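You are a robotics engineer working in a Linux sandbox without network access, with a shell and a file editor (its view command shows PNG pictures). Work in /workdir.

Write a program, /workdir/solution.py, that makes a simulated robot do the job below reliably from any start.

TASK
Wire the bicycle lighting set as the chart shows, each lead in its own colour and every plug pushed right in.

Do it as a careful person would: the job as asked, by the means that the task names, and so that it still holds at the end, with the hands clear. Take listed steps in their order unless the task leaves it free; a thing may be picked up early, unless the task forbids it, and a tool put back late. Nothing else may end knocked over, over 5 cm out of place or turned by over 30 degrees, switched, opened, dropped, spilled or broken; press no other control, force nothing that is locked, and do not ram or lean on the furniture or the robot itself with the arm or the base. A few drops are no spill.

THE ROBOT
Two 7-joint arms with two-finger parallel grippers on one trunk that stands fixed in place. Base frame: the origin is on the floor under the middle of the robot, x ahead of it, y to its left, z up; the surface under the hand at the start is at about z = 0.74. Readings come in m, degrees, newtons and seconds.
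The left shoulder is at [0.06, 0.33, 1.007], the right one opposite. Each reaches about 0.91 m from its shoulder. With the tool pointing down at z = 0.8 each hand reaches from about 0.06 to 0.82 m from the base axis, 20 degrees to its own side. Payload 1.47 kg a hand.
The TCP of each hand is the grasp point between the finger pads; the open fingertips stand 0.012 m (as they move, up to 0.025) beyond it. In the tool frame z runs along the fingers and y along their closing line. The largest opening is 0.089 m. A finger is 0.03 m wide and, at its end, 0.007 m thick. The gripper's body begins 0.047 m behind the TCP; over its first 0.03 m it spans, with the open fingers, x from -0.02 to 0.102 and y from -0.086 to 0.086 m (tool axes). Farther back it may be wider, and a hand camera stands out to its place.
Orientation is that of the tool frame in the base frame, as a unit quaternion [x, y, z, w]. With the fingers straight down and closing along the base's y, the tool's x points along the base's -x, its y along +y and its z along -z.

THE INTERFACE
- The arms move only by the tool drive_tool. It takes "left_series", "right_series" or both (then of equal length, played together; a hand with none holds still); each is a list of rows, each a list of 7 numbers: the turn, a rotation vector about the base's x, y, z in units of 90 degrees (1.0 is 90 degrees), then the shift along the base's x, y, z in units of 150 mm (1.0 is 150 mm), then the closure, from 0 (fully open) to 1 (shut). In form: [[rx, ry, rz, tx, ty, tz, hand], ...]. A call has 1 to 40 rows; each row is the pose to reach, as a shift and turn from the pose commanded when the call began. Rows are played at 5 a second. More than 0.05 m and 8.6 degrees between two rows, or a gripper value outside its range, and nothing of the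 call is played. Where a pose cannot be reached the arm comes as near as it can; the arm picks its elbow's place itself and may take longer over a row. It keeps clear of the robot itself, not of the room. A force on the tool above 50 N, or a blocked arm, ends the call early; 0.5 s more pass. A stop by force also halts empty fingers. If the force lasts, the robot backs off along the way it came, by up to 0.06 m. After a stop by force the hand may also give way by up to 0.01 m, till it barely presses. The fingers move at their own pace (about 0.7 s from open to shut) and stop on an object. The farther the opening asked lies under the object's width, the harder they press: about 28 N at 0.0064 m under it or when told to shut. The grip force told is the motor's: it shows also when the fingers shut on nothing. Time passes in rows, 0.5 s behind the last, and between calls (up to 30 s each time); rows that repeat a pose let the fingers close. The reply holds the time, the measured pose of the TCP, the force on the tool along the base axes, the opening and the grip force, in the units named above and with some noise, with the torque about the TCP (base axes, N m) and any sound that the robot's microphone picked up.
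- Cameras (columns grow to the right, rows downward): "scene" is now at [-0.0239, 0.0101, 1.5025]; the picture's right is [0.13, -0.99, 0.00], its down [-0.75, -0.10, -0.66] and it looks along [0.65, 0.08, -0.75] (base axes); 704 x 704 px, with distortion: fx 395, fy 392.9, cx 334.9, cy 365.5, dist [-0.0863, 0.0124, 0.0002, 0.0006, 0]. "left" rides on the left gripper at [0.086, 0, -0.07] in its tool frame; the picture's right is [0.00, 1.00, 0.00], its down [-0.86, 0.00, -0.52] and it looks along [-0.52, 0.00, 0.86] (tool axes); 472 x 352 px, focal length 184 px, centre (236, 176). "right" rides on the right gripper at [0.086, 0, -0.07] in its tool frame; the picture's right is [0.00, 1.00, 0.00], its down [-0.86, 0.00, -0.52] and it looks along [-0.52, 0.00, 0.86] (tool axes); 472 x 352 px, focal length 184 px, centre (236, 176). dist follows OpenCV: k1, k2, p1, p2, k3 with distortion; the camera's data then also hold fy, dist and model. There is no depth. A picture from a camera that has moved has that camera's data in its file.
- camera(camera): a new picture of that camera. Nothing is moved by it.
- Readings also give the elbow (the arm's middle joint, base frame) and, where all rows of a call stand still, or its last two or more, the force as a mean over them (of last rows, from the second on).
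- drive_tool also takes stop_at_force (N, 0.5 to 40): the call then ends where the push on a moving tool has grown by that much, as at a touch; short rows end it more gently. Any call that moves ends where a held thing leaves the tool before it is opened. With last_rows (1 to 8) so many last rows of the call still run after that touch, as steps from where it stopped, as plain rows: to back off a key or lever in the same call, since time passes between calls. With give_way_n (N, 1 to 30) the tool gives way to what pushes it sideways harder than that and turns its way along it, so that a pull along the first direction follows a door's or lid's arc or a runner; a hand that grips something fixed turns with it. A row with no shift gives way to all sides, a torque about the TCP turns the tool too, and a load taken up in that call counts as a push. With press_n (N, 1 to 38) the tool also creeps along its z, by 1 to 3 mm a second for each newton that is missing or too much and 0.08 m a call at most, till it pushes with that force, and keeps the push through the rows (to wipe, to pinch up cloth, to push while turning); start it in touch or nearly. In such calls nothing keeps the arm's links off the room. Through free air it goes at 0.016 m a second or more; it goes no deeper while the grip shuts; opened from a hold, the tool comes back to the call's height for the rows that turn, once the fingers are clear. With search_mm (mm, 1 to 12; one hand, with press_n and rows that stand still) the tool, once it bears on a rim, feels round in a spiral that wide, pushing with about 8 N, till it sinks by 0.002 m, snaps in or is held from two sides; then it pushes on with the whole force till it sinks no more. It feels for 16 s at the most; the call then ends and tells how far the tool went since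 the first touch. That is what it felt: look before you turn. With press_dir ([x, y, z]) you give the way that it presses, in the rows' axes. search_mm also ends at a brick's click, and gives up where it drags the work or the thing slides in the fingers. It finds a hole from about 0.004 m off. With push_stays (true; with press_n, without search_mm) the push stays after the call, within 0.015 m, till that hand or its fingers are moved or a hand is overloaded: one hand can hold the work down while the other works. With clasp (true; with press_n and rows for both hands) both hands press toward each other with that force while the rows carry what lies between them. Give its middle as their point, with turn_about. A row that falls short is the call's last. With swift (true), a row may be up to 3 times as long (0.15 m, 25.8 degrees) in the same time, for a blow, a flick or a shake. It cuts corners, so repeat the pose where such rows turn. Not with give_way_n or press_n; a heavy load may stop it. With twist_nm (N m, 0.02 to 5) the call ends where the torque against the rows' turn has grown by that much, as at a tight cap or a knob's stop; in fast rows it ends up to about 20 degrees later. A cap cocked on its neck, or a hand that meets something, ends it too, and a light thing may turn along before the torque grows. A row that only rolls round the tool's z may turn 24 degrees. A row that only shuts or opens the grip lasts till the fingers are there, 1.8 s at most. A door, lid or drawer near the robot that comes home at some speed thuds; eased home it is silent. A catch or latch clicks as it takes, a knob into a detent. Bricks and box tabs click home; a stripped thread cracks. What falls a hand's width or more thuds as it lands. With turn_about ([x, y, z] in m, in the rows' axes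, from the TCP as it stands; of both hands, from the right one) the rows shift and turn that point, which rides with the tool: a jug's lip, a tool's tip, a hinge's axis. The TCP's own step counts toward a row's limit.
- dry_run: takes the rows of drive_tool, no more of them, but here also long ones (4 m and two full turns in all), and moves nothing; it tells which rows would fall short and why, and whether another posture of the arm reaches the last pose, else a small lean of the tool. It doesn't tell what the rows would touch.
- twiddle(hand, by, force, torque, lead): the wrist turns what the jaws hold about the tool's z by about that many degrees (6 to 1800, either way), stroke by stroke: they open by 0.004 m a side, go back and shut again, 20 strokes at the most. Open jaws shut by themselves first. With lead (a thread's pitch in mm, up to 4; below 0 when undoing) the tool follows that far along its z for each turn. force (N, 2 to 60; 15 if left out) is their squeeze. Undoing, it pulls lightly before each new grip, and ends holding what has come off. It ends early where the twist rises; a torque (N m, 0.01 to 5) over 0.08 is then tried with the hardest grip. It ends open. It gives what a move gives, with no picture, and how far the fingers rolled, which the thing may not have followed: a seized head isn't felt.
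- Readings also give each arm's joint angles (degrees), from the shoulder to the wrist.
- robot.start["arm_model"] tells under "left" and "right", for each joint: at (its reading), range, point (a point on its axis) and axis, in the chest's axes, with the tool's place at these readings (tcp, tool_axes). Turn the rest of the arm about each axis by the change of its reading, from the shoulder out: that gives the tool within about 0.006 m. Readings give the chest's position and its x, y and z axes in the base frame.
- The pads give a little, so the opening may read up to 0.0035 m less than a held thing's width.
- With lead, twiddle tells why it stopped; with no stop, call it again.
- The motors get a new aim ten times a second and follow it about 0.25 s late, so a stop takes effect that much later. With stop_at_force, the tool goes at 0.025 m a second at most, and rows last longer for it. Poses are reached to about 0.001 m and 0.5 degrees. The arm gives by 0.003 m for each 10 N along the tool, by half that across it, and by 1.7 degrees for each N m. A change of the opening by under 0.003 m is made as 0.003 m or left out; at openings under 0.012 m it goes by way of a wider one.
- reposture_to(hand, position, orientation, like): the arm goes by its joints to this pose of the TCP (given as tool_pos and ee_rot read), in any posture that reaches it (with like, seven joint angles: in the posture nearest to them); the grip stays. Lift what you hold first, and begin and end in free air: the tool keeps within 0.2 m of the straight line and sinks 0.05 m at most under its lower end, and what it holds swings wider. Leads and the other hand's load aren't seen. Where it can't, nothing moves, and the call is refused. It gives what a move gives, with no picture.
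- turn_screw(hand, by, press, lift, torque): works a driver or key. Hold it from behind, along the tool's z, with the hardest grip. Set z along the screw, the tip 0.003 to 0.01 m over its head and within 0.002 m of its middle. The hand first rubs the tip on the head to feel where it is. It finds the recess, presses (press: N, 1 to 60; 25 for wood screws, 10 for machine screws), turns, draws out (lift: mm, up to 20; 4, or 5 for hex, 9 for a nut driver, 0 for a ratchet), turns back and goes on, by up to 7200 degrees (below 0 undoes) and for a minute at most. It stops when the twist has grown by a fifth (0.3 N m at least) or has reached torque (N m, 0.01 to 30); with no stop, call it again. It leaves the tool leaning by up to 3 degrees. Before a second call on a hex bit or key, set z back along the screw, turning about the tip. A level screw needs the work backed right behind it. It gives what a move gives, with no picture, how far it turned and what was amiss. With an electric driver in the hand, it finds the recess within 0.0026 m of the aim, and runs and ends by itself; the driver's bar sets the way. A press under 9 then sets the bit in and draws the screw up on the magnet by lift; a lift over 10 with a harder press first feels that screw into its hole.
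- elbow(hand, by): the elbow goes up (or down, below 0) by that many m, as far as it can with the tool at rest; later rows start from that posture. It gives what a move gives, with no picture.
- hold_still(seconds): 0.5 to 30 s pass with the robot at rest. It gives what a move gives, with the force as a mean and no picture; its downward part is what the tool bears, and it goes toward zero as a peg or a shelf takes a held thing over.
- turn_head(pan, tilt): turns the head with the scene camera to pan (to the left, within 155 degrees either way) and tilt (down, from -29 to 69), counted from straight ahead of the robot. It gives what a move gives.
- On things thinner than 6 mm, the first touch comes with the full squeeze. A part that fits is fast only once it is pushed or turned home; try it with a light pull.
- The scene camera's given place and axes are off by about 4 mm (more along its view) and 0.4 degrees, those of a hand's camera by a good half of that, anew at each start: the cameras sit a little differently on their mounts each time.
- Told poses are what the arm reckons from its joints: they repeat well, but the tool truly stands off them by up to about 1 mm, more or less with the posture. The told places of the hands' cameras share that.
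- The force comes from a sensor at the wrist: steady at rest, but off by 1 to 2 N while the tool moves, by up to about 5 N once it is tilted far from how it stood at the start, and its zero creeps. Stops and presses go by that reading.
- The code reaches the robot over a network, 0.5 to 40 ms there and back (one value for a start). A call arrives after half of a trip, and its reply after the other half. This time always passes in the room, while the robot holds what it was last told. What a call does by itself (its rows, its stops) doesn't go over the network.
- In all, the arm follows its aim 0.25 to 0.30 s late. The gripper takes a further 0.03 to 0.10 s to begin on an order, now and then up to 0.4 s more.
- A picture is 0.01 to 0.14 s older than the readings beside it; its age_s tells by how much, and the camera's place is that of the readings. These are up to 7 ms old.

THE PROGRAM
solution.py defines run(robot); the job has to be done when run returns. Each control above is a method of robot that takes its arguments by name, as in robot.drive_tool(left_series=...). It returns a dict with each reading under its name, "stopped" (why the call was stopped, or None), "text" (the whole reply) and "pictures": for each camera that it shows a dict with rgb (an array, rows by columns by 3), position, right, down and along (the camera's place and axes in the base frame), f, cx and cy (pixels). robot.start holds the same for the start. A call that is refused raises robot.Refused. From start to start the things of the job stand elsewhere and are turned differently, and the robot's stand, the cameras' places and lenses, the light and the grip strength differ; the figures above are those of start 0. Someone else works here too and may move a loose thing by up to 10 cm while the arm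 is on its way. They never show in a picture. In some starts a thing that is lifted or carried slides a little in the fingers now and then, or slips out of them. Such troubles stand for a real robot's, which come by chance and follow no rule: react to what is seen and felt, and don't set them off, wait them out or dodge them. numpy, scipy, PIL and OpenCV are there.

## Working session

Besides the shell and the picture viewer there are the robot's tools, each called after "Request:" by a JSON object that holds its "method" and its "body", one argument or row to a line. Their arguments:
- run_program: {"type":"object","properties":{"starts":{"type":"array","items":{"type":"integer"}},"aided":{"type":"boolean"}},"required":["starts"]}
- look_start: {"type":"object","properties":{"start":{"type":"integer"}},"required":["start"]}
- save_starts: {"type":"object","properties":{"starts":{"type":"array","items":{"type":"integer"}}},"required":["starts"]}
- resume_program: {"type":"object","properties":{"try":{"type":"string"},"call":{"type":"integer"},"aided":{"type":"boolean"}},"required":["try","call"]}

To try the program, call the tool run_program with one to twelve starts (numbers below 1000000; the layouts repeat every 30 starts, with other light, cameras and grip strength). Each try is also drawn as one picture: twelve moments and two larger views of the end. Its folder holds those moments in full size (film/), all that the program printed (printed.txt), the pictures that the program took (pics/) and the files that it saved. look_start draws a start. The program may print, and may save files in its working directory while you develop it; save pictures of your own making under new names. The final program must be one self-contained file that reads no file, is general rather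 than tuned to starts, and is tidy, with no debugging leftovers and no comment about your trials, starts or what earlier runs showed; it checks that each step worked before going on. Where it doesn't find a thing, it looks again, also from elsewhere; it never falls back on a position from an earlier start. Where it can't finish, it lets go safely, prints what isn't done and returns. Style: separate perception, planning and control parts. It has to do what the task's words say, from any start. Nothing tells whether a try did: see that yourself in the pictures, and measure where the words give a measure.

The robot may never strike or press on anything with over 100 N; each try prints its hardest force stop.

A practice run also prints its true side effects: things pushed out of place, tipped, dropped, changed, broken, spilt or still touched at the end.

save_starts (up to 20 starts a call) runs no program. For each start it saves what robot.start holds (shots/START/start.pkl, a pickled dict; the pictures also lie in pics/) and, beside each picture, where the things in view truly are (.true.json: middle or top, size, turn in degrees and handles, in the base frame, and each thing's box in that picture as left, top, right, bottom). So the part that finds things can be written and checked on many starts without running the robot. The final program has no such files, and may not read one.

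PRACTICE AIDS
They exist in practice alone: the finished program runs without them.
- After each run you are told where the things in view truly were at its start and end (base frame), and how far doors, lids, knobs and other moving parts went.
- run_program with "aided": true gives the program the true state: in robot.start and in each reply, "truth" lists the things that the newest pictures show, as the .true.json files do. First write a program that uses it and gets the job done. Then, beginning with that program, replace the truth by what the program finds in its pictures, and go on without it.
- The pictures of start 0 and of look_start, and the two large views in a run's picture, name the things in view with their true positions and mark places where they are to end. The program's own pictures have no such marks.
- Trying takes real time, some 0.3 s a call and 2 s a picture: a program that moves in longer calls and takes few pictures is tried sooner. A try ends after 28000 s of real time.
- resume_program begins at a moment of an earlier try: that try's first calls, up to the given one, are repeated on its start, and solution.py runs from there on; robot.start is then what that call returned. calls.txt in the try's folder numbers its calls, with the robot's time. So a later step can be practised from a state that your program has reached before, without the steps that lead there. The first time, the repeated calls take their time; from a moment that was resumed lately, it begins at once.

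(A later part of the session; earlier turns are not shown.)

```bash
cd /workdir; cat src/b_perc.py
```

```text
# ============================================================================
# Perception
# ============================================================================

class View:
    """A picture with its camera's geometry, corrected by a shift and a turn of the mount."""

    def __init__(self, picture, correction=(0, 0, 0, 0, 0, 0)):
        self.rgb = np.asarray(picture["rgb"])
        axes = np.array([picture["right"], picture["down"], picture["along"]], float)
        self.position = np.array(picture["position"], float) + np.array(correction[:3]) @ axes
        self.axes = Rotation.from_rotvec(correction[3:]).as_matrix() @ axes
        self.focal = np.array([picture["f"], picture.get("fy", picture["f"])])
        self.centre = np.array([picture["cx"], picture["cy"]]) - 0.5
        self.distortion = picture.get("dist")
        self._masks = {}

    def project(self, points):
        local = (points - self.position) @ self.axes.T
        flat = local[..., :2] / np.maximum(local[..., 2:], 1e-3)
        if self.distortion is not None:
            k1, k2, p1, p2, k3 = self.distortion
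            x, y = flat[..., 0], flat[..., 1]
            r = np.minimum(x * x + y * y, 3)
            gain = 1 + r * (k1 + r * (k2 + r * k3))
            flat = np.stack([x * gain + 2 * p1 * x * y + p2 * (r + 2 * x * x),
                             y * gain + p1 * (r + 2 * y * y) + 2 * p2 * x * y], -1)
        return flat * self.focal + self.centre

    def sample(self, image, points, outside=0):
        """The image's values where these points of the room appear."""
        pixels = np.clip(self.project(points), -9, 9999).astype("f4").reshape(-1, 2)
        padded = np.resize(pixels, (len(pixels) // 1024 + 1, 1024, 2))
        values = cv2.remap(image, padded, None, cv2.INTER_LINEAR, borderValue=outside)
        values = values.reshape(-1, *image.shape[2:])[:len(pixels)]
        return values.reshape(points.shape[:-1] + image.shape[2:])

    def pixel_size(self, point):
        return float((point - self.position) @ self.axes[2]) / self.focal[0]

    @cached_property
    def log_grey(self):
        return np.log(self.rgb.mean(2).astype("f4") + 15)


class TableView(View):
    """A view of the table before the board; the table's grey is its colour reference."""

    def __init__(self, picture, board, correction=(0, 0, 0, 0, 0, 0)):
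        super().__init__(picture, correction)
        spots = grid(np.arange(-TABLE_FRONT + 0.02, -0.02, 0.006), np.arange(-0.55, 0.55, 0.006))
        seen = self.sample(self.rgb, board.point(*spots.T, 0))
        seen = seen[seen.min(1) > 0]
        if len(seen) < 50:
            seen = self.rgb.reshape(-1, 3)
        seen = seen[seen.sum(1) >= 0.6 * np.percentile(seen.sum(1), 75)]
        self.table_colour = np.maximum(np.median(seen, 0), 1).astype("f4")

    @cached_property
    def balanced(self):
        return self.rgb.astype("f4") / self.table_colour

    @cached_property
    def tint(self):
        return hue_and_chroma(self.balanced)

    @cached_property
    def light(self):
        """How brightly the table round each pixel is lit; 1 where nothing shades it."""
        grey = np.uint8(np.clip(self.balanced.mean(2) * 100, 0, 255))
        small = cv2.medianBlur(cv2.resize(grey, None, fx=0.25, fy=0.25), 15)
        return np.maximum(cv2.resize(small, grey.shape[::-1]) / np.float32(100), 0.6)

    def mask(self, colour):
        """About 1 where the picture shows a lead of this colour, 0 on the bare table."""
        if colour not in self._masks:
            hue, chroma = self.tint
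            if colour == "white":
                mask = (self.balanced.min(2) / self.light - 1) / 1.1 * np.clip(2 - chroma / 0.25, 0, 1)
            else:
                own, strength = TINTS[colour]
                likeness = np.clip(2.5 - 2 * abs(wrap(hue - own)) / (13 if own < 90 else 30), 0, 1)
                mask = likeness * chroma / strength / np.minimum(self.light, 1)
            self._masks[colour] = np.clip(mask, 0, 1.1).astype("f4")
        return self._masks[colour]

    def others(self, colour):
        """The same for the leads of all other colours."""
        return np.max([self.mask(other) for other in COLOURS if other != colour], 0)

    def on_level(self, points, z):
        """The points at height z that appear in the same places as these."""
        sight = points - self.position
        return self.position + sight * (z - self.position[2]) / sight[..., 2:]


def hue_and_chroma(rgb):
    a = rgb[..., 0] - (rgb[..., 1] + rgb[..., 2]) / 2
    b = (rgb[..., 1] - rgb[..., 2]) * 0.866
    return np.degrees(np.arctan2(b, a)), np.hypot(a, b)


def blur(image, sigma):
    return cv2.GaussianBlur(image, (0, 0), sigma)


# ---- the board and its sockets ---------------------------------------------

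def board_pattern():
    """Points on the board (depth, along, height), each with how light it looks."""
    points = []
    for socket, a in enumerate(SOCKET_ALONG):
        if socket in DEVICE_SOCKETS:
            for side in (-0.022, 0, 0.022):
                points += [(0, a + side, 0.034, -1), (0, a + side, 0.05, -1),
                           (-0.025, a + side, 0, 0.6)]
            points += [(0, a + side, 0.021, 0.2) for side in (-0.012, 0, 0.012)]
            points += [(-0.004, a + side, 0.012, 0.3) for side in (-0.046, 0.046)]
        else:
            points += [(0, a, 0.058, 1), (0, a + 0.017, 0.058, -0.3), (0, a - 0.017, 0.058, -0.3),
                       (0, a, 0.03, -0.3), (-0.025, a, 0, 0.6), (0.012, a, 0.071, 1)]
    return np.array(points)


def find_board(view):
    """The board to about a centimetre, from the head's view; None if it isn't seen."""
    pattern = board_pattern()
    lightness = unit(pattern[:, 3] - pattern[:, 3].mean())

    def match(places, image):
        scores = []
        for part in np.array_split(places, len(places) // 8000 + 1):
            points = pattern[:, :3] @ heading_axes(part[:, 2], 0)
            points += np.c_[part[:, :2], np.full(len(part), TABLE_Z)][:, None]
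            seen = view.sample(image, points)
            seen -= seen.mean(1, keepdims=True)
            scores.append(seen @ lightness / (np.linalg.norm(seen, axis=1) + 0.5))
        return np.concatenate(scores)

    places = grid(np.arange(0.45, 0.9, 0.008), np.arange(-0.3, 0.3, 0.012), np.arange(-24, 25, 2))
    best = places[np.argsort(-match(places, blur(view.log_grey, 1.5)))[:12]]
    steps = grid(*[np.arange(-4, 5)] * 3) * (0.002, 0.002, 0.3)
    places = (best[:, None] + steps).reshape(-1, 3)
    scores = match(places, blur(view.log_grey, 0.6))
    return Board(*places[scores.argmax()]) if scores.max() > 0.55 else None


def find_rings(view, board, reach):
    """The pixels of the socket mouths that lie within `reach` of where they are expected."""
    step, rim = 0.0005, 11
    steps = int(reach / step)
    radius = np.hypot(*np.meshgrid(*[np.arange(-rim, rim + 1) * step] * 2))
    across, up = np.meshgrid(*[np.arange(-steps - rim, steps + rim + 1) * step] * 2)
    matches = {}
    for socket, along in enumerate(SOCKET_ALONG):
        mouth = board.point(0, along, SOCKET_HEIGHT)
        column, row = view.project(mouth)
        sight = board.local(mouth) - board.local(view.position)
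        in_view = 10 < column < view.rgb.shape[1] - 10 and 10 < row < 0.85 * view.rgb.shape[0]
        if in_view and np.linalg.norm(sight) < min(0.32, 2 * sight[0]):
            shine = 1.0 if socket in DEVICE_SOCKETS else 0.25
            ring = np.select([radius < 0.0023, radius < 0.0034], [shine / 2 - 1, shine], 0)
            patch = view.sample(view.log_grey, board.point(0, along + across, SOCKET_HEIGHT + up))
            matches[socket] = cv2.matchTemplate(patch, blur(ring.astype("f4"), 1.2),
                                                cv2.TM_CCOEFF_NORMED)
    if not matches:
        return {}
    votes = sum(cv2.dilate(np.maximum(m, 0) ** 2, np.ones((5, 5))) for m in matches.values())
    rows, columns = np.indices(votes.shape)
    near = np.hypot(rows - rows.flat[votes.argmax()], columns - columns.flat[votes.argmax()]) <= 7
    rings = {}
    for socket, match in matches.items():
        i, j = np.unravel_index(np.where(near, match, -1).argmax(), match.shape)
        around = match[max(i - 1, 0):i + 2, max(j - 1, 0):j + 2]
        if around.shape == (3, 3) and match[i, j] >= max(0.55, around.max()):
            offset = (np.array([j + peak(*around[1]), i + peak(*around[:, 1])]) - steps) * step
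            rings[socket] = view.project(
                board.point(0, SOCKET_ALONG[socket] + offset[0], SOCKET_HEIGHT + offset[1]))
    return rings


def peak(before, top, after):
    """The summit of the parabola through three values, counted from the middle one."""
    return 0.5 * (before - after) / min(before - 2 * top + after, -1e-9)


def calibrate(pictures, board):
    """Fit the board's place and a hand camera's mounting to the socket mouths in its pictures.

    Returns both, or None if too few mouths agree.
    """
    def errors(values, sightings):
        fitted, correction = Board(*values[:3]), values[3:]
        parts = [correction * 90]
        for picture, rings in zip(pictures, sightings):
            view = View(picture, correction)
            parts += [view.project(fitted.point(0, SOCKET_ALONG[socket], SOCKET_HEIGHT)) - pixel
                      for socket, pixel in rings.items()]
        return np.concatenate(parts)

    values = np.r_[board.x, board.y, board.yaw, np.zeros(6)]
    for reach, used in ((0.028, pictures[:1]), (0.009, pictures), (0.004, pictures)):
        sightings = [find_rings(View(p, values[3:]), Board(*values[:3]), reach) for p in used]
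        fit = least_squares(errors, values, args=(sightings,), loss="soft_l1", f_scale=0.7,
                            x_scale=np.r_[0.003, 0.003, 0.2, [0.003] * 6])
        values = fit.x
    agreeing = np.sum(np.linalg.norm(fit.fun[6:].reshape(-1, 2), axis=1) < 1)
    if agreeing < 10 or sum(len(rings) >= 2 for rings in sightings) < 3:
        return None
    return Board(*values[:3]), values[3:]


# ---- the chart and the labels ----------------------------------------------

def word_shape(ink):
    """A line of writing cut to its ink and brought to a standard size."""
    ink = np.clip(ink - np.percentile(ink, 30), 0, None).astype("f4")
    profile = ink.sum(1)
    rows = np.nonzero(profile >= 0.35 * profile.max())[0]
    ink = ink[rows[0]:rows[-1] + 1]
    profile = ink.max(0)
    columns = np.nonzero(profile >= 0.45 * profile.max())[0]
    shape = cv2.resize(ink[:, columns[0]:columns[-1] + 1], (96, 16), interpolation=cv2.INTER_AREA)
    shape = blur(shape, 1.2) - blur(shape, 5)
    return unit((shape - shape.mean()).ravel())


def lettering(word):
    sheet = Image.new("L", (520, 80))
    ImageDraw.Draw(sheet).text((10, 10), word, 255, ImageFont.load_default(48), stroke_width=1)
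    return word_shape(np.asarray(sheet, "f4"))


def assign(scores, margin):
    """The best one-to-one choice of a column for each row; None if a swap is nearly as good."""
    rows, columns = linear_sum_assignment(-scores)
    chosen = scores[:, columns]
    loss = np.diag(chosen)[:, None] + np.diag(chosen) - chosen - chosen.T
    return list(columns) if loss[np.triu_indices(len(rows), 1)].min() >= margin else None


def read_words(inks, words):
    """Which of the words each of the patches shows, or None."""
    scores = np.array([word_shape(ink) for ink in inks]) @ np.array([lettering(w) for w in words]).T
    order = assign(scores, 0.15)
    return order and [words[i] for i in order]


def chart_picture(view, board):
    """The card behind the board, seen square on, 480 by 360."""
    def wall(column, row):
        return view.sample(view.rgb, board.point(0.09, 0.36 - 0.002 * column, 0.46 - 0.002 * row))

    grey = wall(*np.meshgrid(np.arange(360), np.arange(195))).min(2)
    _, light = cv2.threshold(blur(grey, 1), 0, 1, cv2.THRESH_OTSU)
    paper = np.uint8(grey > 0.72 * np.percentile(grey[light > 0], 70))
    outlines, _ = cv2.findContours(paper, cv2.RETR_EXTERNAL, cv2.CHAIN_APPROX_NONE)
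    card = cv2.drawContours(0 * paper, [max(outlines, key=cv2.contourArea)], -1, 1, -1)
    card = cv2.morphologyEx(card, cv2.MORPH_CLOSE, np.ones((3, 3)))
    rows, columns = np.nonzero(cv2.morphologyEx(card, cv2.MORPH_OPEN, np.ones((15, 15))))
    if len(rows) < 5000:
        return None
    ends = [np.argmax(a * columns + b * rows) for a, b in ((-1, -1), (1, -1), (1, 1), (-1, 1))]
    warp = cv2.getPerspectiveTransform(np.float32([(0, 0), (480, 0), (480, 360), (0, 360)]),
                                       np.float32(np.c_[columns[ends], rows[ends]]))
    pixels = np.stack(np.meshgrid(np.arange(480), np.arange(360)), -1).astype("f4")
    return wall(*np.moveaxis(cv2.perspectiveTransform(pixels, warp), -1, 0))


def read_chart(view, board):
    """(colour, device) for each numbered socket of the switch box, or None."""
    card = chart_picture(view, board)
    if card is None:
        return None
    card = card / np.maximum(np.percentile(card.reshape(-1, 3), 75, axis=0), 1).astype("f4")
    ink = 1 - card.mean(2)
    likeness, names = [], []
    for middle in 72 + 50 * np.arange(len(SWITCH_SOCKETS)):
        drawn = card[middle + 1:middle + 18, 75:270].reshape(-1, 3)
        strongest = drawn[np.argsort(hue_and_chroma(drawn)[1])[-300:]].mean(0)
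        hue, chroma = hue_and_chroma(strongest)
        coloured = min(chroma / 0.25, 1)
        likeness.append([coloured / (1 + (wrap(hue - own) / 15) ** 2) for own, _ in TINTS.values()]
                        + [1 - coloured])
        names.append(boxed_word(ink[middle - 26:middle + 27, 272:472]))
    colours, devices = assign(np.array(likeness), 0.3), read_words(names, list(DEVICES))
    if not colours or not devices:
        return None
    return [(COLOURS[colour], device) for colour, device in zip(colours, devices)]


def boxed_word(ink):
    """What lies inside the frame that is drawn round a word."""
    rows = np.percentile(ink, 20, axis=1)
    top, bottom = rows[:16].argmax() + 5, len(rows) - 16 + rows[-16:].argmax() - 4
    columns = ink[top:bottom].min(0)
    left, right = columns[:11].argmax() + 4, len(columns) - 22 + columns[-22:].argmax() - 3
    return ink[top:bottom, left:right]


def label_ink(view, board, socket):
    across, up = np.meshgrid(np.arange(0.031, -0.031, -0.00025), np.arange(0.033, 0.0125, -0.00025))
    return view.sample(view.rgb, board.point(0, SOCKET_ALONG[socket] + across, up)).min(2)


# ---- plugs and cords -------------------------------------------------------

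def outline(poses, eye):
    """Points on the outlines of plugs as seen from `eye`, their outward normals and weights."""
    centres, axes = poses[:, :3], heading_axes(poses[:, 3], poses[:, 4])
    sight = unit(np.einsum("nij,nj->ni", axes, centres - eye))
    core = PLUG_HALF - PLUG_ROUNDING
    points, normals, weights = [], [], []
    for axis, count in enumerate((7, 4, 3)):
        edge = np.eye(3)[axis]
        across = np.cross(edge, sight)
        for normal in (unit(across), -unit(across)):
            corner = np.sign(normal) * core + PLUG_ROUNDING * normal
            places = [corner + t * core * edge for t in np.linspace(-0.9, 0.9, count)]
            if axis == 0:
                places += [t * edge + radius * normal for t, radius in PLUG_TAIL]
            points += places
            normals += [normal] * len(places)
            weights += [np.linalg.norm(across, axis=1) * core[axis] / count] * len(places)
    points, normals, weights = (np.stack(part, 1) for part in (points, normals, weights))
    return centres[:, None] + points @ axes, normals @ axes, weights / weights.sum(1, keepdims=True)


def plug_contrast(views, colour, poses, band):
    """How much more of the colour lies just inside these plugs' outlines than just outside."""
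    total = 0
    for view in views:
        points, normals, weights = outline(poses, view.position)
        step = normals * max(band, 1.2 * view.pixel_size(poses[0, :3]))
        mask = view.mask(colour)
        contrast = view.sample(mask, points - step) - view.sample(mask, points + step)
        total = total + (contrast * weights).sum(1)
    return total / len(views)


def fit_plug(views, colour, plug, steps):
    """Climb from `plug` to the pose that fits best; `steps` are the first strides for its five numbers."""
    strides = grid(*[(0, -step, step) if step else (0,) for step in steps])
    numbers = plug.numbers
    for scale, band in ((1, 0.002), (0.5, 0), (0.25, 0), (0.1, 0)):
        for _ in range(4):
            trials = numbers + scale * strides
            best = plug_contrast(views, colour, trials, band).argmax()
            numbers = trials[best]
            if best == 0:
                break
    return Pose(*numbers[:3], wrap(numbers[3]), numbers[4])


def plug_score(view, colour, plug):
    """How well the colour fills this plug's body and no more: near 1 for a plug, 0.3 for a cord."""
    forward = plug.axes[0]
    across = unit(np.cross(forward, plug.position - view.position))
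    spots = grid(np.linspace(-0.012, 0.012, 7), (-0.0045, 0, 0.0045))
    body = view.sample(view.mask(colour), plug.position + spots @ np.array([forward, across]))
    points, normals, weights = outline(plug.numbers[None], view.position)
    around = view.sample(view.mask(colour), points + 0.004 * normals)
    return float(body.mean() - (around * weights).sum())


def cord_behind(view, colour, plug):
    """How plainly a cord of its colour runs on from this plug's tail (0 to 1)."""
    back, bend = np.meshgrid(np.arange(0.002, 0.03, 0.002), np.linspace(-14, 14, 15))
    spots = np.stack([-PLUG_TIP - back, bend * back ** 2, -0.1 * back], -1)
    return float(view.sample(view.mask(colour), plug.position + spots @ plug.axes).mean(1).max())


def find_plugs(view, board, colour):
    """The plugs of this colour that seem to lie on the table, each with a score, best first."""
    depth, along = np.meshgrid(np.arange(-TABLE_FRONT - 0.02, -0.018, 0.002),
                               np.arange(-TABLE_HALF_WIDTH, TABLE_HALF_WIDTH, 0.002))
    points = board.point(depth, along, PLUG_HALF[2])
    bulk = blur(view.sample(view.mask(colour), points), 2.2)
    tops = (bulk == cv2.dilate(bulk, np.ones((7, 7)))) & (bulk > 0.25)
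    tops &= cv2.erode(bulk, np.ones((17, 17))) < 0.4 * bulk
    shifts = np.arange(-3, 4) * 0.003
    found = []
    for spot in points[tops][np.argsort(-bulk[tops])[:8]]:
        trials = grid(shifts, shifts, [0], np.arange(-180, 180, 12), [0]) + np.r_[spot, 0, 0]
        contrast = plug_contrast([view], colour, trials, 0.003)
        rough = Pose(*trials[contrast.argmax()])
        opposite = np.where(abs(wrap(trials[:, 3] - rough.yaw)) > 120, contrast, -1)
        ways = [fit_plug([view], colour, guess, (0.002, 0.002, 0, 5, 0))
                for guess in (rough, Pose(*trials[opposite.argmax()]))]
        plug = max(ways, key=lambda way: plug_contrast([view], colour, way.numbers[None], 0.002)[0]
                   + 0.3 * cord_behind(view, colour, way))
        found.append((plug_score(view, colour, plug), plug))
    plugs = []
    for score, plug in sorted(found, key=lambda pair: -pair[0]):
        if all(plug.distance(other) > 0.013 for _, other in plugs):
            plugs.append((score, plug))
    return plugs


def measure_plug(views, colour, rough):
    """A plug's pose from several views; level on the table unless it plainly lies on something."""
    level = fit_plug(views, colour, rough, (0.002, 0.002, 0, 4, 0))
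    free = fit_plug(views, colour, level, (0.001, 0.001, 0.0015, 2, 4))
    raised = free.z - PLUG_REST_Z + PLUG_HALF[0] * abs(np.sin(np.radians(free.pitch))) > 0.0025
    return free if raised and free.z > PLUG_REST_Z else level


def slide_plug(views, colour, plug, direction, shifts):
    """Of these shifts along a direction, the one at which the plug fits best."""
    trials = plug.numbers + shifts[:, None] * np.r_[direction, 0, 0]
    return float(shifts[plug_contrast(views, colour, trials, 0).argmax()])


def seating_gap(view, colour, seat):
    """How far the plug in a socket stands out from its seat; None if no such plug is there."""
    gap = slide_plug([view], colour, seat, -seat.axes[0], np.arange(-0.004, 0.013, 0.00025))
    return gap if plug_score(view, colour, seat.shifted(ahead=-gap)) > 0.4 else None


def trace_cord(view, colour, plug, length):
    """Points along a plug's cord, CORD_STEP apart, as far as it can be followed."""
    def thin(mask):
        return np.clip(2.2 * (mask - blur(mask, 0.012 / view.pixel_size(plug.position))), 0, 1)

    own, other = thin(view.mask(colour)), thin(view.others(colour))
    turns = np.arange(-24, 25, 4)
    spread = np.outer(np.arange(-2, 3) * 0.001, plug.axes[1])
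    points = plug.position - PLUG_TIP * plug.axes[0] + spread
    headings, bends, scores = np.full(5, plug.yaw + 180.0), np.zeros(5), np.zeros(5)
    paths, tail_height = points[:, None], points[0, 2] - CORD_Z
    for step in range(1, int(length / CORD_STEP) + 1):
        origin = np.repeat(np.arange(len(paths)), len(turns))
        turn = np.tile(turns, len(paths))
        heading = headings[origin] + turn
        points = paths[origin, -1] + CORD_STEP * heading_axes(heading, 0)[:, 0]
        points[:, 2] = CORD_Z + tail_height * np.cos(min(step * CORD_STEP / 0.12, 1) * np.pi / 2) ** 2
        score = (scores[origin] + np.maximum(view.sample(own, points), 0.4 * view.sample(other, points))
                 - ((turn - 0.6 * bends[origin]) / 22) ** 2)
        ranking = np.argsort(-score)
        cells = np.round(np.c_[points[:, :2] / 0.002, heading / 10][ranking]).astype(int)
        kept = ranking[np.sort(np.unique(cells @ (1, 1 << 12, 1 << 24), return_index=True)[1])[:200]]
        paths = np.concatenate([paths[origin[kept]], points[kept, None]], 1)
        headings, bends, scores = heading[kept], turn[kept], score[kept]
    seen = np.cumsum(view.sample(own, paths[0]) - 0.3)
    return paths[0][:max(seen.argmax(), 3) + 1]


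@dataclass
class Lead:
    """A lead as it lies: its cord runs from the first end to the second."""
    colour: str
    ends: list                      # the poses of its two plugs
    sockets: list                   # for each end, the socket that it is in, or None
    cord: np.ndarray
    hidden: bool = False            # the second plug is only inferred from the cord's course

    @property
    def loose(self):
        return [end for end in (0, 1) if self.sockets[end] is None]

    def cord_from(self, end):
        return self.cord[::-1] if end else self.cord


def find_lead(view, board, colour, seated):
    """The lead of this colour, which is plugged into the sockets `seated`; None if it isn't seen."""
    ends = [board.seat(socket) for socket in seated]
    if len(ends) < 2:
        ends += [plug for score, plug in find_plugs(view, board, colour) if score > 0.42]
    sockets = (list(seated) + [None, None])[:2]
    if not ends:
        return None
    if len(ends) == 1:
        cord = trace_cord(view, colour, ends[0], CORD_LENGTH + 0.01)
        way = unit(cord[-1] - cord[-4])
        plug = Pose(*(cord[-1] + 0.015 * way)[:2], PLUG_REST_Z, np.degrees(np.arctan2(way[1], way[0])))
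        return Lead(colour, [ends[0], plug], sockets, cord, hidden=True)
    first, second = (trace_cord(view, colour, end, 0.6 * CORD_LENGTH) for end in ends[:2])
    lengths = (np.arange(len(first))[:, None] + np.arange(len(second))) * CORD_STEP
    gaps = np.linalg.norm(first[:, None] - second, axis=2)
    i, j = np.unravel_index((gaps + 0.2 * abs(lengths + gaps - CORD_LENGTH)).argmin(), gaps.shape)
    bridge = np.linspace(first[i], second[j], int(gaps[i, j] / CORD_STEP) + 2)[:-1]
    return Lead(colour, ends[:2], sockets, np.vstack([first[:i], bridge, second[j::-1]]))


def with_plugs(lead):
    """Points along a whole lead, from pin to pin."""
    first, second = (end.position + np.outer(np.arange(0.024, -0.02, -CORD_STEP), end.axes[0])
                     for end in lead.ends)
    return np.vstack([first, lead.cord, second[::-1]])


def crossings_over(view, lead, other):
    """Where `other` lies over `lead`: the place, and the direction of the upper cord there."""
    mine, theirs = with_plugs(lead), with_plugs(other)
    a, b = np.diff(mine[:, :2], axis=0)[:, None], np.diff(theirs[:, :2], axis=0)
    between = theirs[:-1, :2] - mine[:-1, None, :2]

    def cross(u, v):
        return u[..., 0] * v[..., 1] - u[..., 1] * v[..., 0]

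    area = cross(a, b) + 1e-15
    s, t = cross(between, b) / area, cross(between, a) / area
    looks = np.array([np.median(view.sample(view.balanced, l.cord), 0) - 1 for l in (lead, other)])
    found = []
    for i, j in zip(*np.nonzero((s >= 0) & (s < 1) & (t >= 0) & (t < 1))):
        place = mine[i] + s[i, j] * (mine[i + 1] - mine[i])
        shares = np.linalg.lstsq(looks.T, view.sample(view.balanced, place[None])[0] - 1, rcond=None)[0]
        if shares[1] - shares[0] + 60 * (theirs[j, 2] - mine[i, 2]) > 0:
            found.append((place, unit(theirs[j + 1] - theirs[j])))
    return found


def measure_cord(views, colour, rough):
    """The pose of the piece of cord near `rough`, from several views; None if there is none."""
    tries = grid(np.arange(-0.018, 0.0181, 0.001), np.arange(0.002, 0.04, 0.001), np.arange(-30, 31, 6))
    middles = rough.position + tries[:, :1] * rough.axes[1]
    middles[:, 2] = TABLE_Z + tries[:, 1]
    axes = heading_axes(rough.yaw + tries[:, 2], 0)
    points = middles[:, None] + np.linspace(-0.01, 0.01, 7)[:, None] * axes[:, None, 0]
    aside = 0.004 * axes[:, None, 1]
    fits = [view.sample(view.mask(colour), points + k * aside).mean(1) for view in views for k in (0, -1, 1)]
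    scores = np.min([fits[i] - (fits[i + 1] + fits[i + 2]) / 2 for i in range(0, len(fits), 3)], 0)
    best = (scores - 2 * tries[:, 1]).argmax()
    return Pose(*middles[best], rough.yaw + tries[best, 2]) if scores[best] > 0.25 else None


def cords_around(views, colour, pose, inner):
    """How high above the table the highest thing lies where the fingers are to go; 0 if none.

    Nearer than `inner` to the middle line, only other colours count.
    """
    heights = np.arange(0.002, 0.045, 0.002)
    spots = grid(np.arange(-0.022, 0.0141, 0.001), np.arange(-0.019, 0.0191, 0.001), heights)
    points = spots @ heading_axes(pose.yaw, 0) + (pose.x, pose.y, TABLE_Z)
    foreign = np.array([view.sample(view.others(colour), points) for view in views]) > 0.4
    own = np.array([view.sample(view.mask(colour), points) for view in views]) > 0.4
    filled = (foreign | own).all(0) & ((foreign.sum(0) >= 2) | (abs(spots[:, 1]) > inner) & own.all(0))
    filled = filled.reshape(-1, len(heights))
    middles = (filled * heights).sum(1) / np.maximum(filled.sum(1), 1)
    return float(np.sort(middles)[-8])
```

```bash
cd /workdir; cat src/c_plan.py src/d_ctrl.py
```

```text
# ============================================================================
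# Planning
# ============================================================================

SIDES = {"left": 1, "right": -1}
HAND_PITCH = 6                      # the hand leans back by this much on a level plug
GRIP_BACK = 0.0065                  # so that the fingers end short of the socket's face
FINGER_LENGTH = 0.025               # beyond the TCP, with the fingers nearly shut
FINGER_HALF_WIDTH = 0.015
CARRY_HEIGHT = 0.07
TRAVEL_Z = 0.93

# Corners of the hand (ahead, left, up from the TCP) that must stay off the board.
HAND_CORNERS = np.vstack([grid((-0.024, 0.024), (-0.03, 0.03), [-FINGER_LENGTH]),
                          grid((-0.025, 0.025), (-0.066, 0.066), [0.06]),
                          grid([-0.106], (-0.022, 0.022), [0.06])])


def tool_rotation(numbers):
    """The tool frame, as a matrix, of hands with these poses."""
    return np.swapaxes(heading_axes(numbers[..., 3], numbers[..., 4]), -1, -2) * (-1, 1, -1)


@dataclass(frozen=True)
class Grip:
    """Where a held plug is in the hand: its offset in the hand's axes, its tilt against them."""
    ahead: float
    up: float
    pitch: float
    backwards: bool = False

    @classmethod
    def between(cls, hand, plug):
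        ahead, _, up = hand.axes @ (plug.position - hand.position)
        backwards = abs(wrap(plug.yaw - hand.yaw)) > 90
        return cls(ahead, up, (-plug.pitch if backwards else plug.pitch) - hand.pitch, backwards)

    def plug(self, hand):
        held = Pose(*(hand.position + (self.ahead, 0, self.up) @ hand.axes),
                    hand.yaw, hand.pitch + self.pitch)
        return turned_round(held) if self.backwards else held

    def hand(self, plug):
        plug = turned_round(plug) if self.backwards else plug
        hand = replace(plug, pitch=plug.pitch - self.pitch)
        return Pose(*(plug.position - (self.ahead, 0, self.up) @ hand.axes), hand.yaw, hand.pitch)


def turned_round(pose):
    return replace(pose, yaw=wrap(pose.yaw + 180), pitch=-pose.pitch)


def grasp_pose(plug, backwards=False, clearance=0.0012):
    """The hand's pose for taking a plug; the fingertips stay `clearance` above what it lies on."""
    plug = turned_round(plug) if backwards else plug
    pitch = HAND_PITCH + float(np.clip(plug.pitch, -15, 12))
    tips = plug.position - (GRIP_BACK - 0.003) * plug.axes[0]
    lowest = FINGER_HALF_WIDTH * abs(np.sin(np.radians(pitch)))
    tips[2] = max(tips[2] - 0.0037, TABLE_Z + clearance + lowest)
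    return Pose(*(tips + FINGER_LENGTH * heading_axes(plug.yaw, pitch)[2]), plug.yaw, pitch)


def overreach(board, hand):
    """How far a hand in this pose would stand into the board; below 0 when it is clear."""
    return float(board.local(hand.position + HAND_CORNERS @ hand.axes)[:, 0].max())


def backed_off(board, hand, margin=0.012):
    """The same pose, moved away from the board as far as is needed."""
    back = max(overreach(board, hand) + margin, 0)
    return Pose(*(hand.position - back * heading_axes(board.yaw, 0)[0]), hand.yaw, hand.pitch)


class Kinematics:
    """Which postures take an arm's hand to a pose.

    The wrist rolls a little less than a full turn, and its gap lies near the heading of
    the sockets.  So there are two ranges of headings, one on each side of the gap, and a
    plug has to be taken and put in the same range.
    """

    SWIVELS = np.array([-30, -5, 20, 45, 65])

    def __init__(self, start, side):
        model, chest = start["arm_model"][side], np.array(start["chest axes"])
        self.sign = SIDES[side]
        self.readings, self.limits = np.array(model["at"]), np.array(model["range"])
        self.points = np.array(model["point"]) @ chest + start["chest position"]
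        self.joint_axes = unit(np.array(model["axis"]) @ chest)
        self.tcp = np.array(model["tcp"]) @ chest + start["chest position"]
        self.tool = (np.array(model["tool_axes"]) @ chest).T

    def forward(self, joints):
        turn, shift = np.tile(np.eye(3), (len(joints), 1, 1)), np.zeros((len(joints), 3))
        points, axes = [], []
        for point, axis, angle in zip(self.points, self.joint_axes, (joints - self.readings).T):
            points.append(turn @ point + shift)
            axes.append(turn @ axis)
            turn = turn @ Rotation.from_rotvec(angle[:, None] * axis, degrees=True).as_matrix()
            shift = points[-1] - turn @ point
        return turn @ self.tcp + shift, turn @ self.tool, np.stack(points, 1), np.stack(axes, 1)

    def inverse(self, numbers, swivel):
        """Joint angles with the third one given, and whether they reach the poses."""
        reach = numbers[:, :2] - self.points[0, :2]
        bearing = np.degrees(np.arctan2(reach[:, 1], reach[:, 0]))
        joints = np.array([0, 25, 0, 110, 0, 55, -180]) + np.outer(swivel, (-0.8, 0, 1, 0, -0.4, 0, 0.4))
        joints[:, 0] -= self.sign * bearing
        joints[:, 6] += self.sign * (numbers[:, 3] - bearing)
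        wanted = tool_rotation(numbers)
        for _ in range(20):
            tcp, tool, points, axes = self.forward(joints)
            twist = Rotation.from_matrix(wanted @ np.swapaxes(tool, 1, 2)).as_rotvec()
            error = np.c_[numbers[:, :3] - tcp, 0.3 * twist]
            rates = np.concatenate([np.cross(axes, tcp[:, None] - points), 0.3 * axes], 2)
            rates[:, 2] = 0
            normal = np.swapaxes(rates, 1, 2) @ rates + 1e-4 * np.eye(6)
            step = (rates @ np.linalg.solve(normal, error[..., None]))[..., 0]
            joints += np.degrees(step) * 0.3 / np.maximum(abs(step).max(1, keepdims=True), 0.3)
        return joints, abs(error).max(1) < 5e-4

    def postures(self, hands):
        """For each pose and each range: the strain of the best posture (inf if none), and its joints."""
        numbers = np.repeat([hand.numbers for hand in hands], len(self.SWIVELS), 0)
        joints, reached = self.inverse(numbers, np.tile(self.SWIVELS, len(hands)))
        joints = joints.reshape(len(hands), 1, -1, 7) + np.array([[0] * 7, [0] * 6 + [360]])[:, None]
        room = np.minimum(joints - self.limits[:, 0], self.limits[:, 1] - joints).min(-1)
        strain = abs(joints[..., 2] - 15) / 100 + np.clip(1 - room / 20, 0, 1)
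        strain[(room < 4) | ~reached.reshape(len(hands), 1, -1)] = np.inf
        best = strain.argmin(2)[..., None, None]
        return strain.min(2), np.take_along_axis(joints, best, 2)[:, :, 0]


@dataclass(frozen=True)
class Carrier:
    """An arm, and the range of its wrist that it works in."""
    side: str
    wrist: int


CARRIERS = [Carrier(side, wrist) for side in SIDES for wrist in (0, 1)]


@dataclass(frozen=True)
class Move:
    """Take a plug to its socket or, where no arm can do so at once, to a resting place."""
    carrier: Carrier
    backwards: bool = False
    rest: Pose = None


def loop_cover(board, sockets, plug):
    """Whether a lead that hangs between these sockets will lie over or round this plug."""
    depth, along, _ = board.local(plug.position)
    ends = SOCKET_ALONG[list(sockets)]
    slack = np.sqrt(CORD_LENGTH ** 2 - np.ptp(ends) ** 2) / 2
    return ends.min() - 0.03 < along < ends.max() + 0.03 and depth > -0.05 - 0.9 * slack


def lead_order(board, wiring, loose):
    """The order of the leads in which the fewest loose plugs are fenced in or swept aside."""
    def harm(first, later):
        places = [board.local(plug.position)[1] for plug in loose[first]]
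        places += list(SOCKET_ALONG[list(wiring[first])])
        return sum(loop_cover(board, wiring[first], plug)
                   + 0.2 * (min(places) < board.local(plug.position)[1] < max(places))
                   for plug in loose[later])

    harms = {pair: harm(*pair) for pair in itertools.permutations(loose, 2)}
    return min(itertools.permutations(loose),
               key=lambda order: sum(harms[pair] for pair in itertools.combinations(order, 2)))


def pair_up(board, plugs, sockets):
    """(plug, socket) pairs that leave the cord uncrossed, the leading end first."""
    plugs = sorted(plugs, key=lambda plug: -board.local(plug.position)[1])
    places = [board.local(plug.position)[1] for plug in plugs]
    sockets = sorted(sockets)
    if len(plugs) < len(sockets):
        return [(plugs[0], min(sockets, key=lambda s: abs(SOCKET_ALONG[s] - places[0])))]
    pairs = list(zip(plugs, sockets))
    return pairs if np.mean(places) < np.mean(SOCKET_ALONG[sockets]) else pairs[::-1]


class Planner:
    """Chooses the arm for a plug, and resting places for it."""

    def __init__(self, kinematics, board):
        self.kinematics, self.board = kinematics, board
        self.to_sockets = self.strains([grasp_pose(board.seat(socket)).shifted(ahead=0.012)
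                                        for socket in range(len(SOCKET_ALONG))])
        places = grid(np.arange(-0.27, -0.09, 0.025), np.arange(-0.48, 0.49, 0.04), (-50, -25, 0, 25, 50))
        self.rests = [board.pose(depth, along, PLUG_HALF[2], turn) for depth, along, turn in places]
        self.to_rests = self.strains([grasp_pose(rest) for rest in self.rests])

    def strains(self, hands):
        """The strain of each of CARRIERS in each of these poses."""
        return np.hstack([self.kinematics[side].postures(hands)[0] for side in SIDES])

    def taking(self, plug, backwards=False):
        hand = grasp_pose(plug, backwards)
        if overreach(self.board, hand) > 0:
            return np.full(len(CARRIERS), np.inf)
        return self.strains([hand, hand.shifted(ahead=0.02, up=0.07)]).max(0)

    def rest_costs(self, plug, socket, scene, tether):
        """For each resting place: the detour, the clutter there, and the strain of going on."""
        numbers = np.array([rest.numbers for rest in self.rests])
        spots = grid(np.arange(-0.04, 0.036, 0.003), np.arange(-0.027, 0.028, 0.003), [-0.004])
        points = numbers[:, None, :3] + spots @ heading_axes(numbers[:, 3], 0)
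        clutter = np.mean(scene.sample(scene.leads, points) > 0.25, 1)
        costs = 25 * clutter + abs(numbers[:, 3] - self.board.yaw) / 150
        for end in (plug, self.board.seat(socket)):
            costs += 2 * np.linalg.norm(numbers[:, :3] - end.position, axis=1)
        if tether is not None:
            span = np.linalg.norm(numbers[:, :3] - self.board.seat(tether).position, axis=1)
            costs[(span > 0.8 * CORD_LENGTH) | (span < 0.07)] += 20
        onward = (3 * self.to_rests + self.to_sockets[socket]).min(1)
        return costs + np.minimum(onward, 10)

    def resting_place(self, carrier, plug, socket, scene, tether):
        costs = self.rest_costs(plug, socket, scene, tether) + self.to_rests[:, CARRIERS.index(carrier)]
        return self.rests[costs.argmin()], float(costs.min())

    def moves(self, plug, socket, scene, tether):
        """The possible next moves of a plug, best first."""
        options = []
        for carrier, taking, putting in zip(CARRIERS, self.taking(plug), self.to_sockets[socket]):
            options.append((taking + putting, Move(carrier)))
            if np.isfinite(taking):
                rest, cost = self.resting_place(carrier, plug, socket, scene, tether)
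                options.append((3 + taking + cost, Move(carrier, rest=rest)))
        rest = self.board.pose(-0.2, self.board.local(plug.position)[1], PLUG_HALF[2])
        for carrier, taking in zip(CARRIERS, self.taking(plug, backwards=True)):
            options.append((40 + taking, Move(carrier, True, replace(rest, yaw=plug.yaw))))
        return [move for cost, move in sorted(options, key=lambda o: o[0]) if np.isfinite(cost)]


def lookouts(board, hand):
    """Hand poses that show a plug from above and from both sides before it is gripped."""
    level = replace(hand, pitch=HAND_PITCH)
    return [backed_off(board, pose) for pose in (
        replace(hand, pitch=0).shifted(ahead=0.055, up=0.085),
        level.shifted(ahead=0.015, left=0.045, up=0.06),
        level.shifted(ahead=0.015, left=-0.045, up=0.06))]


def carry_path(board, start, end):
    """Hand poses from one place to another, above the leads and away from the board."""
    (depth0, along0, _), (depth1, along1, _) = board.local(start.position), board.local(end.position)
    height = CARRY_HEIGHT + FINGER_LENGTH
    lane = -min(0.04 + 0.35 * abs(along1 - along0), 0.2)
    path = []
    for part in (0, 0.25, 0.8, 1):
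        depth = depth0 + part * (depth1 - depth0)
        place = board.point(min(depth, lane) if 0 < part < 1 else depth,
                            along0 + part * (along1 - along0), height)
        angles = start.numbers[3:] + part * (end.numbers[3:] - start.numbers[3:])
        pose = Pose(*place, *angles)
        path.append(backed_off(board, pose) if 0 < part < 1 else pose)
    return path + [end]


def way_in(board, plug, cords, backwards):
    """Hand poses that bring the open fingers down round a plug, the last being the grasp.

    The fingertips stay above cords that lie flat.  A cord that lies across the plug is
    first pushed off it by fingers that come down beyond the cord and slide along.
    """
    def highest(middle):
        return cords[abs(LANE_AHEAD - middle) <= FINGER_HALF_WIDTH + 0.001].max()

    grip = -0.004
    if highest(grip) == 0:
        return [grasp_pose(plug, backwards)]
    hand = grasp_pose(plug, backwards, clearance=0.0042)
    if highest(grip) < 0.0065 or backwards:
        return [hand]
    ways = [(abs(landing) + 0.012 * (landing > 0), landing, 0.026 if landing < 0 else -0.012)
            for landing in np.arange(-0.044, 0.056, 0.002) if highest(grip + landing) < 0.0065]
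    for _, landing, beyond in sorted(ways):
        path = [hand.shifted(ahead=landing), hand.shifted(ahead=beyond), hand]
        if max(overreach(board, pose) for pose in path) < 0:
            return path
    return [hand]


# ============================================================================
# Control
# ============================================================================

FULL_OPENING = 0.089
PICK_OPENING = 0.024
RELEASE_OPENING = 0.021


class Setback(Exception):
    """A step didn't work; the job goes on with a fresh look."""


class Arm:
    """One arm with its gripper and camera."""

    def __init__(self, robot, side):
        self.robot, self.side = robot, side
        self.kinematics = Kinematics(robot.start, side)
        self.reply = robot.start
        self.closure = 0.0
        self.heading = 0.0
        self.parked = False
        self.board = self.correction = None     # as this arm measures them
        self.grip = None

    def reading(self, name):
        return np.array(self.reply[f"{self.side}_{name}"])

    @property
    def pose(self):
        forward = -Rotation.from_quat(self.reading("ee_rot")).as_matrix()[:, 0]
        yaw = np.degrees(np.arctan2(forward[1], forward[0]))
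        return Pose(*self.reading("tool_pos"), self.heading + wrap(yaw - self.heading),
                    np.degrees(np.arcsin(forward[2])))

    @property
    def opening(self):
        return float(self.reading("grip_width"))

    @property
    def heard_snap(self):
        return "snap" in str(self.reply.get("heard"))

    def picture(self):
        return self.robot.camera(camera=self.side)["pictures"][self.side]

    def look(self):
        return TableView(self.picture(), self.board, self.correction)

    def drive(self, rows, **options):
        self.parked = False
        rows = [[*map(float, row), self.closure] for row in rows]
        self.reply = self.robot.drive_tool(**{f"{self.side}_series": rows}, **options)
        return not self.reply["stopped"]

    def rows(self, steps):
        """Rows that lead from the present pose through these poses."""
        turns = Rotation.from_matrix(tool_rotation(steps)) * Rotation.from_quat(self.reading("ee_rot")).inv()
        return np.c_[turns.as_rotvec(degrees=True) / 90, (steps[:, :3] - self.pose.position) / 0.15]

    def steps(self, path, stride, turn=7):
        steps, here = [], self.pose.numbers
        for there in (pose.numbers for pose in path):
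            way = there - here
            count = int(max(np.linalg.norm(way[:3]) / stride, np.linalg.norm(way[3:]) / turn)) + 1
            steps += list(here + np.outer(np.arange(1, count + 1) / count, way))
            here = there
        return np.array(steps)

    def follow(self, *path, stride=0.03, guard=None):
        """Go through these poses; with a guard, a push of so many newtons stops the hand."""
        steps = self.steps(path, stride)
        options = {"stop_at_force": guard} if guard else {}
        for part in np.array_split(steps, len(steps) // 24 + 1):
            rows = list(self.rows(part))
            done = self.drive(rows + [rows[-1]] * 2, **options)
            self.heading = part[-1, 3]
            if not done:
                return False
        return np.linalg.norm(self.pose.position - path[-1].position) < 0.004

    def go(self, *path, **options):
        if not self.follow(*path, **options):
            raise Setback(f"the {self.side} hand didn't get through ({self.reply['stopped']})")

    def settle(self, pose):
        """Take out what is left of the way to a pose that has nearly been reached."""
        if np.linalg.norm(self.pose.position - pose.position) > 0.0004:
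            self.follow(pose)

    def can_follow(self, *path):
        rows = [[*map(float, row), self.closure] for row in self.rows(self.steps(path, 0.08, 20)[:40])]
        return not any("short" in key for key in self.robot.dry_run(**{f"{self.side}_series": rows}))

    def set_opening(self, opening):
        self.closure = 1 - opening / FULL_OPENING
        self.drive(np.zeros((2, 6)))

    def press(self, direction, force, seconds, **options):
        self.drive(np.zeros((int(5 * seconds), 6)), press_n=force,
                   press_dir=[float(part) for part in direction], **options)

    def push_along(self, direction):
        return float(-self.reading("wrist_force") @ direction)

    def travel(self, pose, wrist=None):
        """Swing through free air to a pose, into the posture that suits it."""
        strains, joints = self.kinematics.postures([pose])
        if wrist is None or np.isinf(strains[0, wrist]):
            wrist = strains[0].argmin()
        self.swing(pose, joints[0, wrist])

    def swing(self, pose, joints):
        self.parked = False
        self.reply = self.robot.reposture_to(
            hand=self.side, position=pose.position.tolist(), like=joints.tolist(),
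            orientation=Rotation.from_matrix(tool_rotation(pose.numbers)).as_quat().tolist())
        self.heading = pose.yaw
        if self.reply["stopped"]:
            raise Setback(f"the {self.side} arm was stopped ({self.reply['stopped']})")

    def rise(self):
        if self.pose.z < TRAVEL_Z - 0.01:
            low = replace(self.pose, z=max(self.pose.z, TABLE_Z + 0.12))
            high = backed_off(self.board, replace(self.pose, z=TRAVEL_Z), margin=0.06)
            self.follow(low, high)

    def park(self):
        """Stand beside the table's end, out of the head's view of it."""
        if not self.parked:
            self.rise()
            sign = SIDES[self.side]
            pose = Pose(0.44, 0.6 * sign, 0.96, 65 * sign, HAND_PITCH)
            self.swing(pose, self.kinematics.inverse(pose.numbers[None], np.array([45]))[0][0])
            self.parked = True

    def approach(self, pose, wrist=None):
        """From wherever the hand is to a pose near the board, coming from above."""
        self.rise()
        self.travel(backed_off(self.board, replace(pose, z=max(pose.z, TRAVEL_Z)), margin=0.06), wrist)
        self.go(pose)
```

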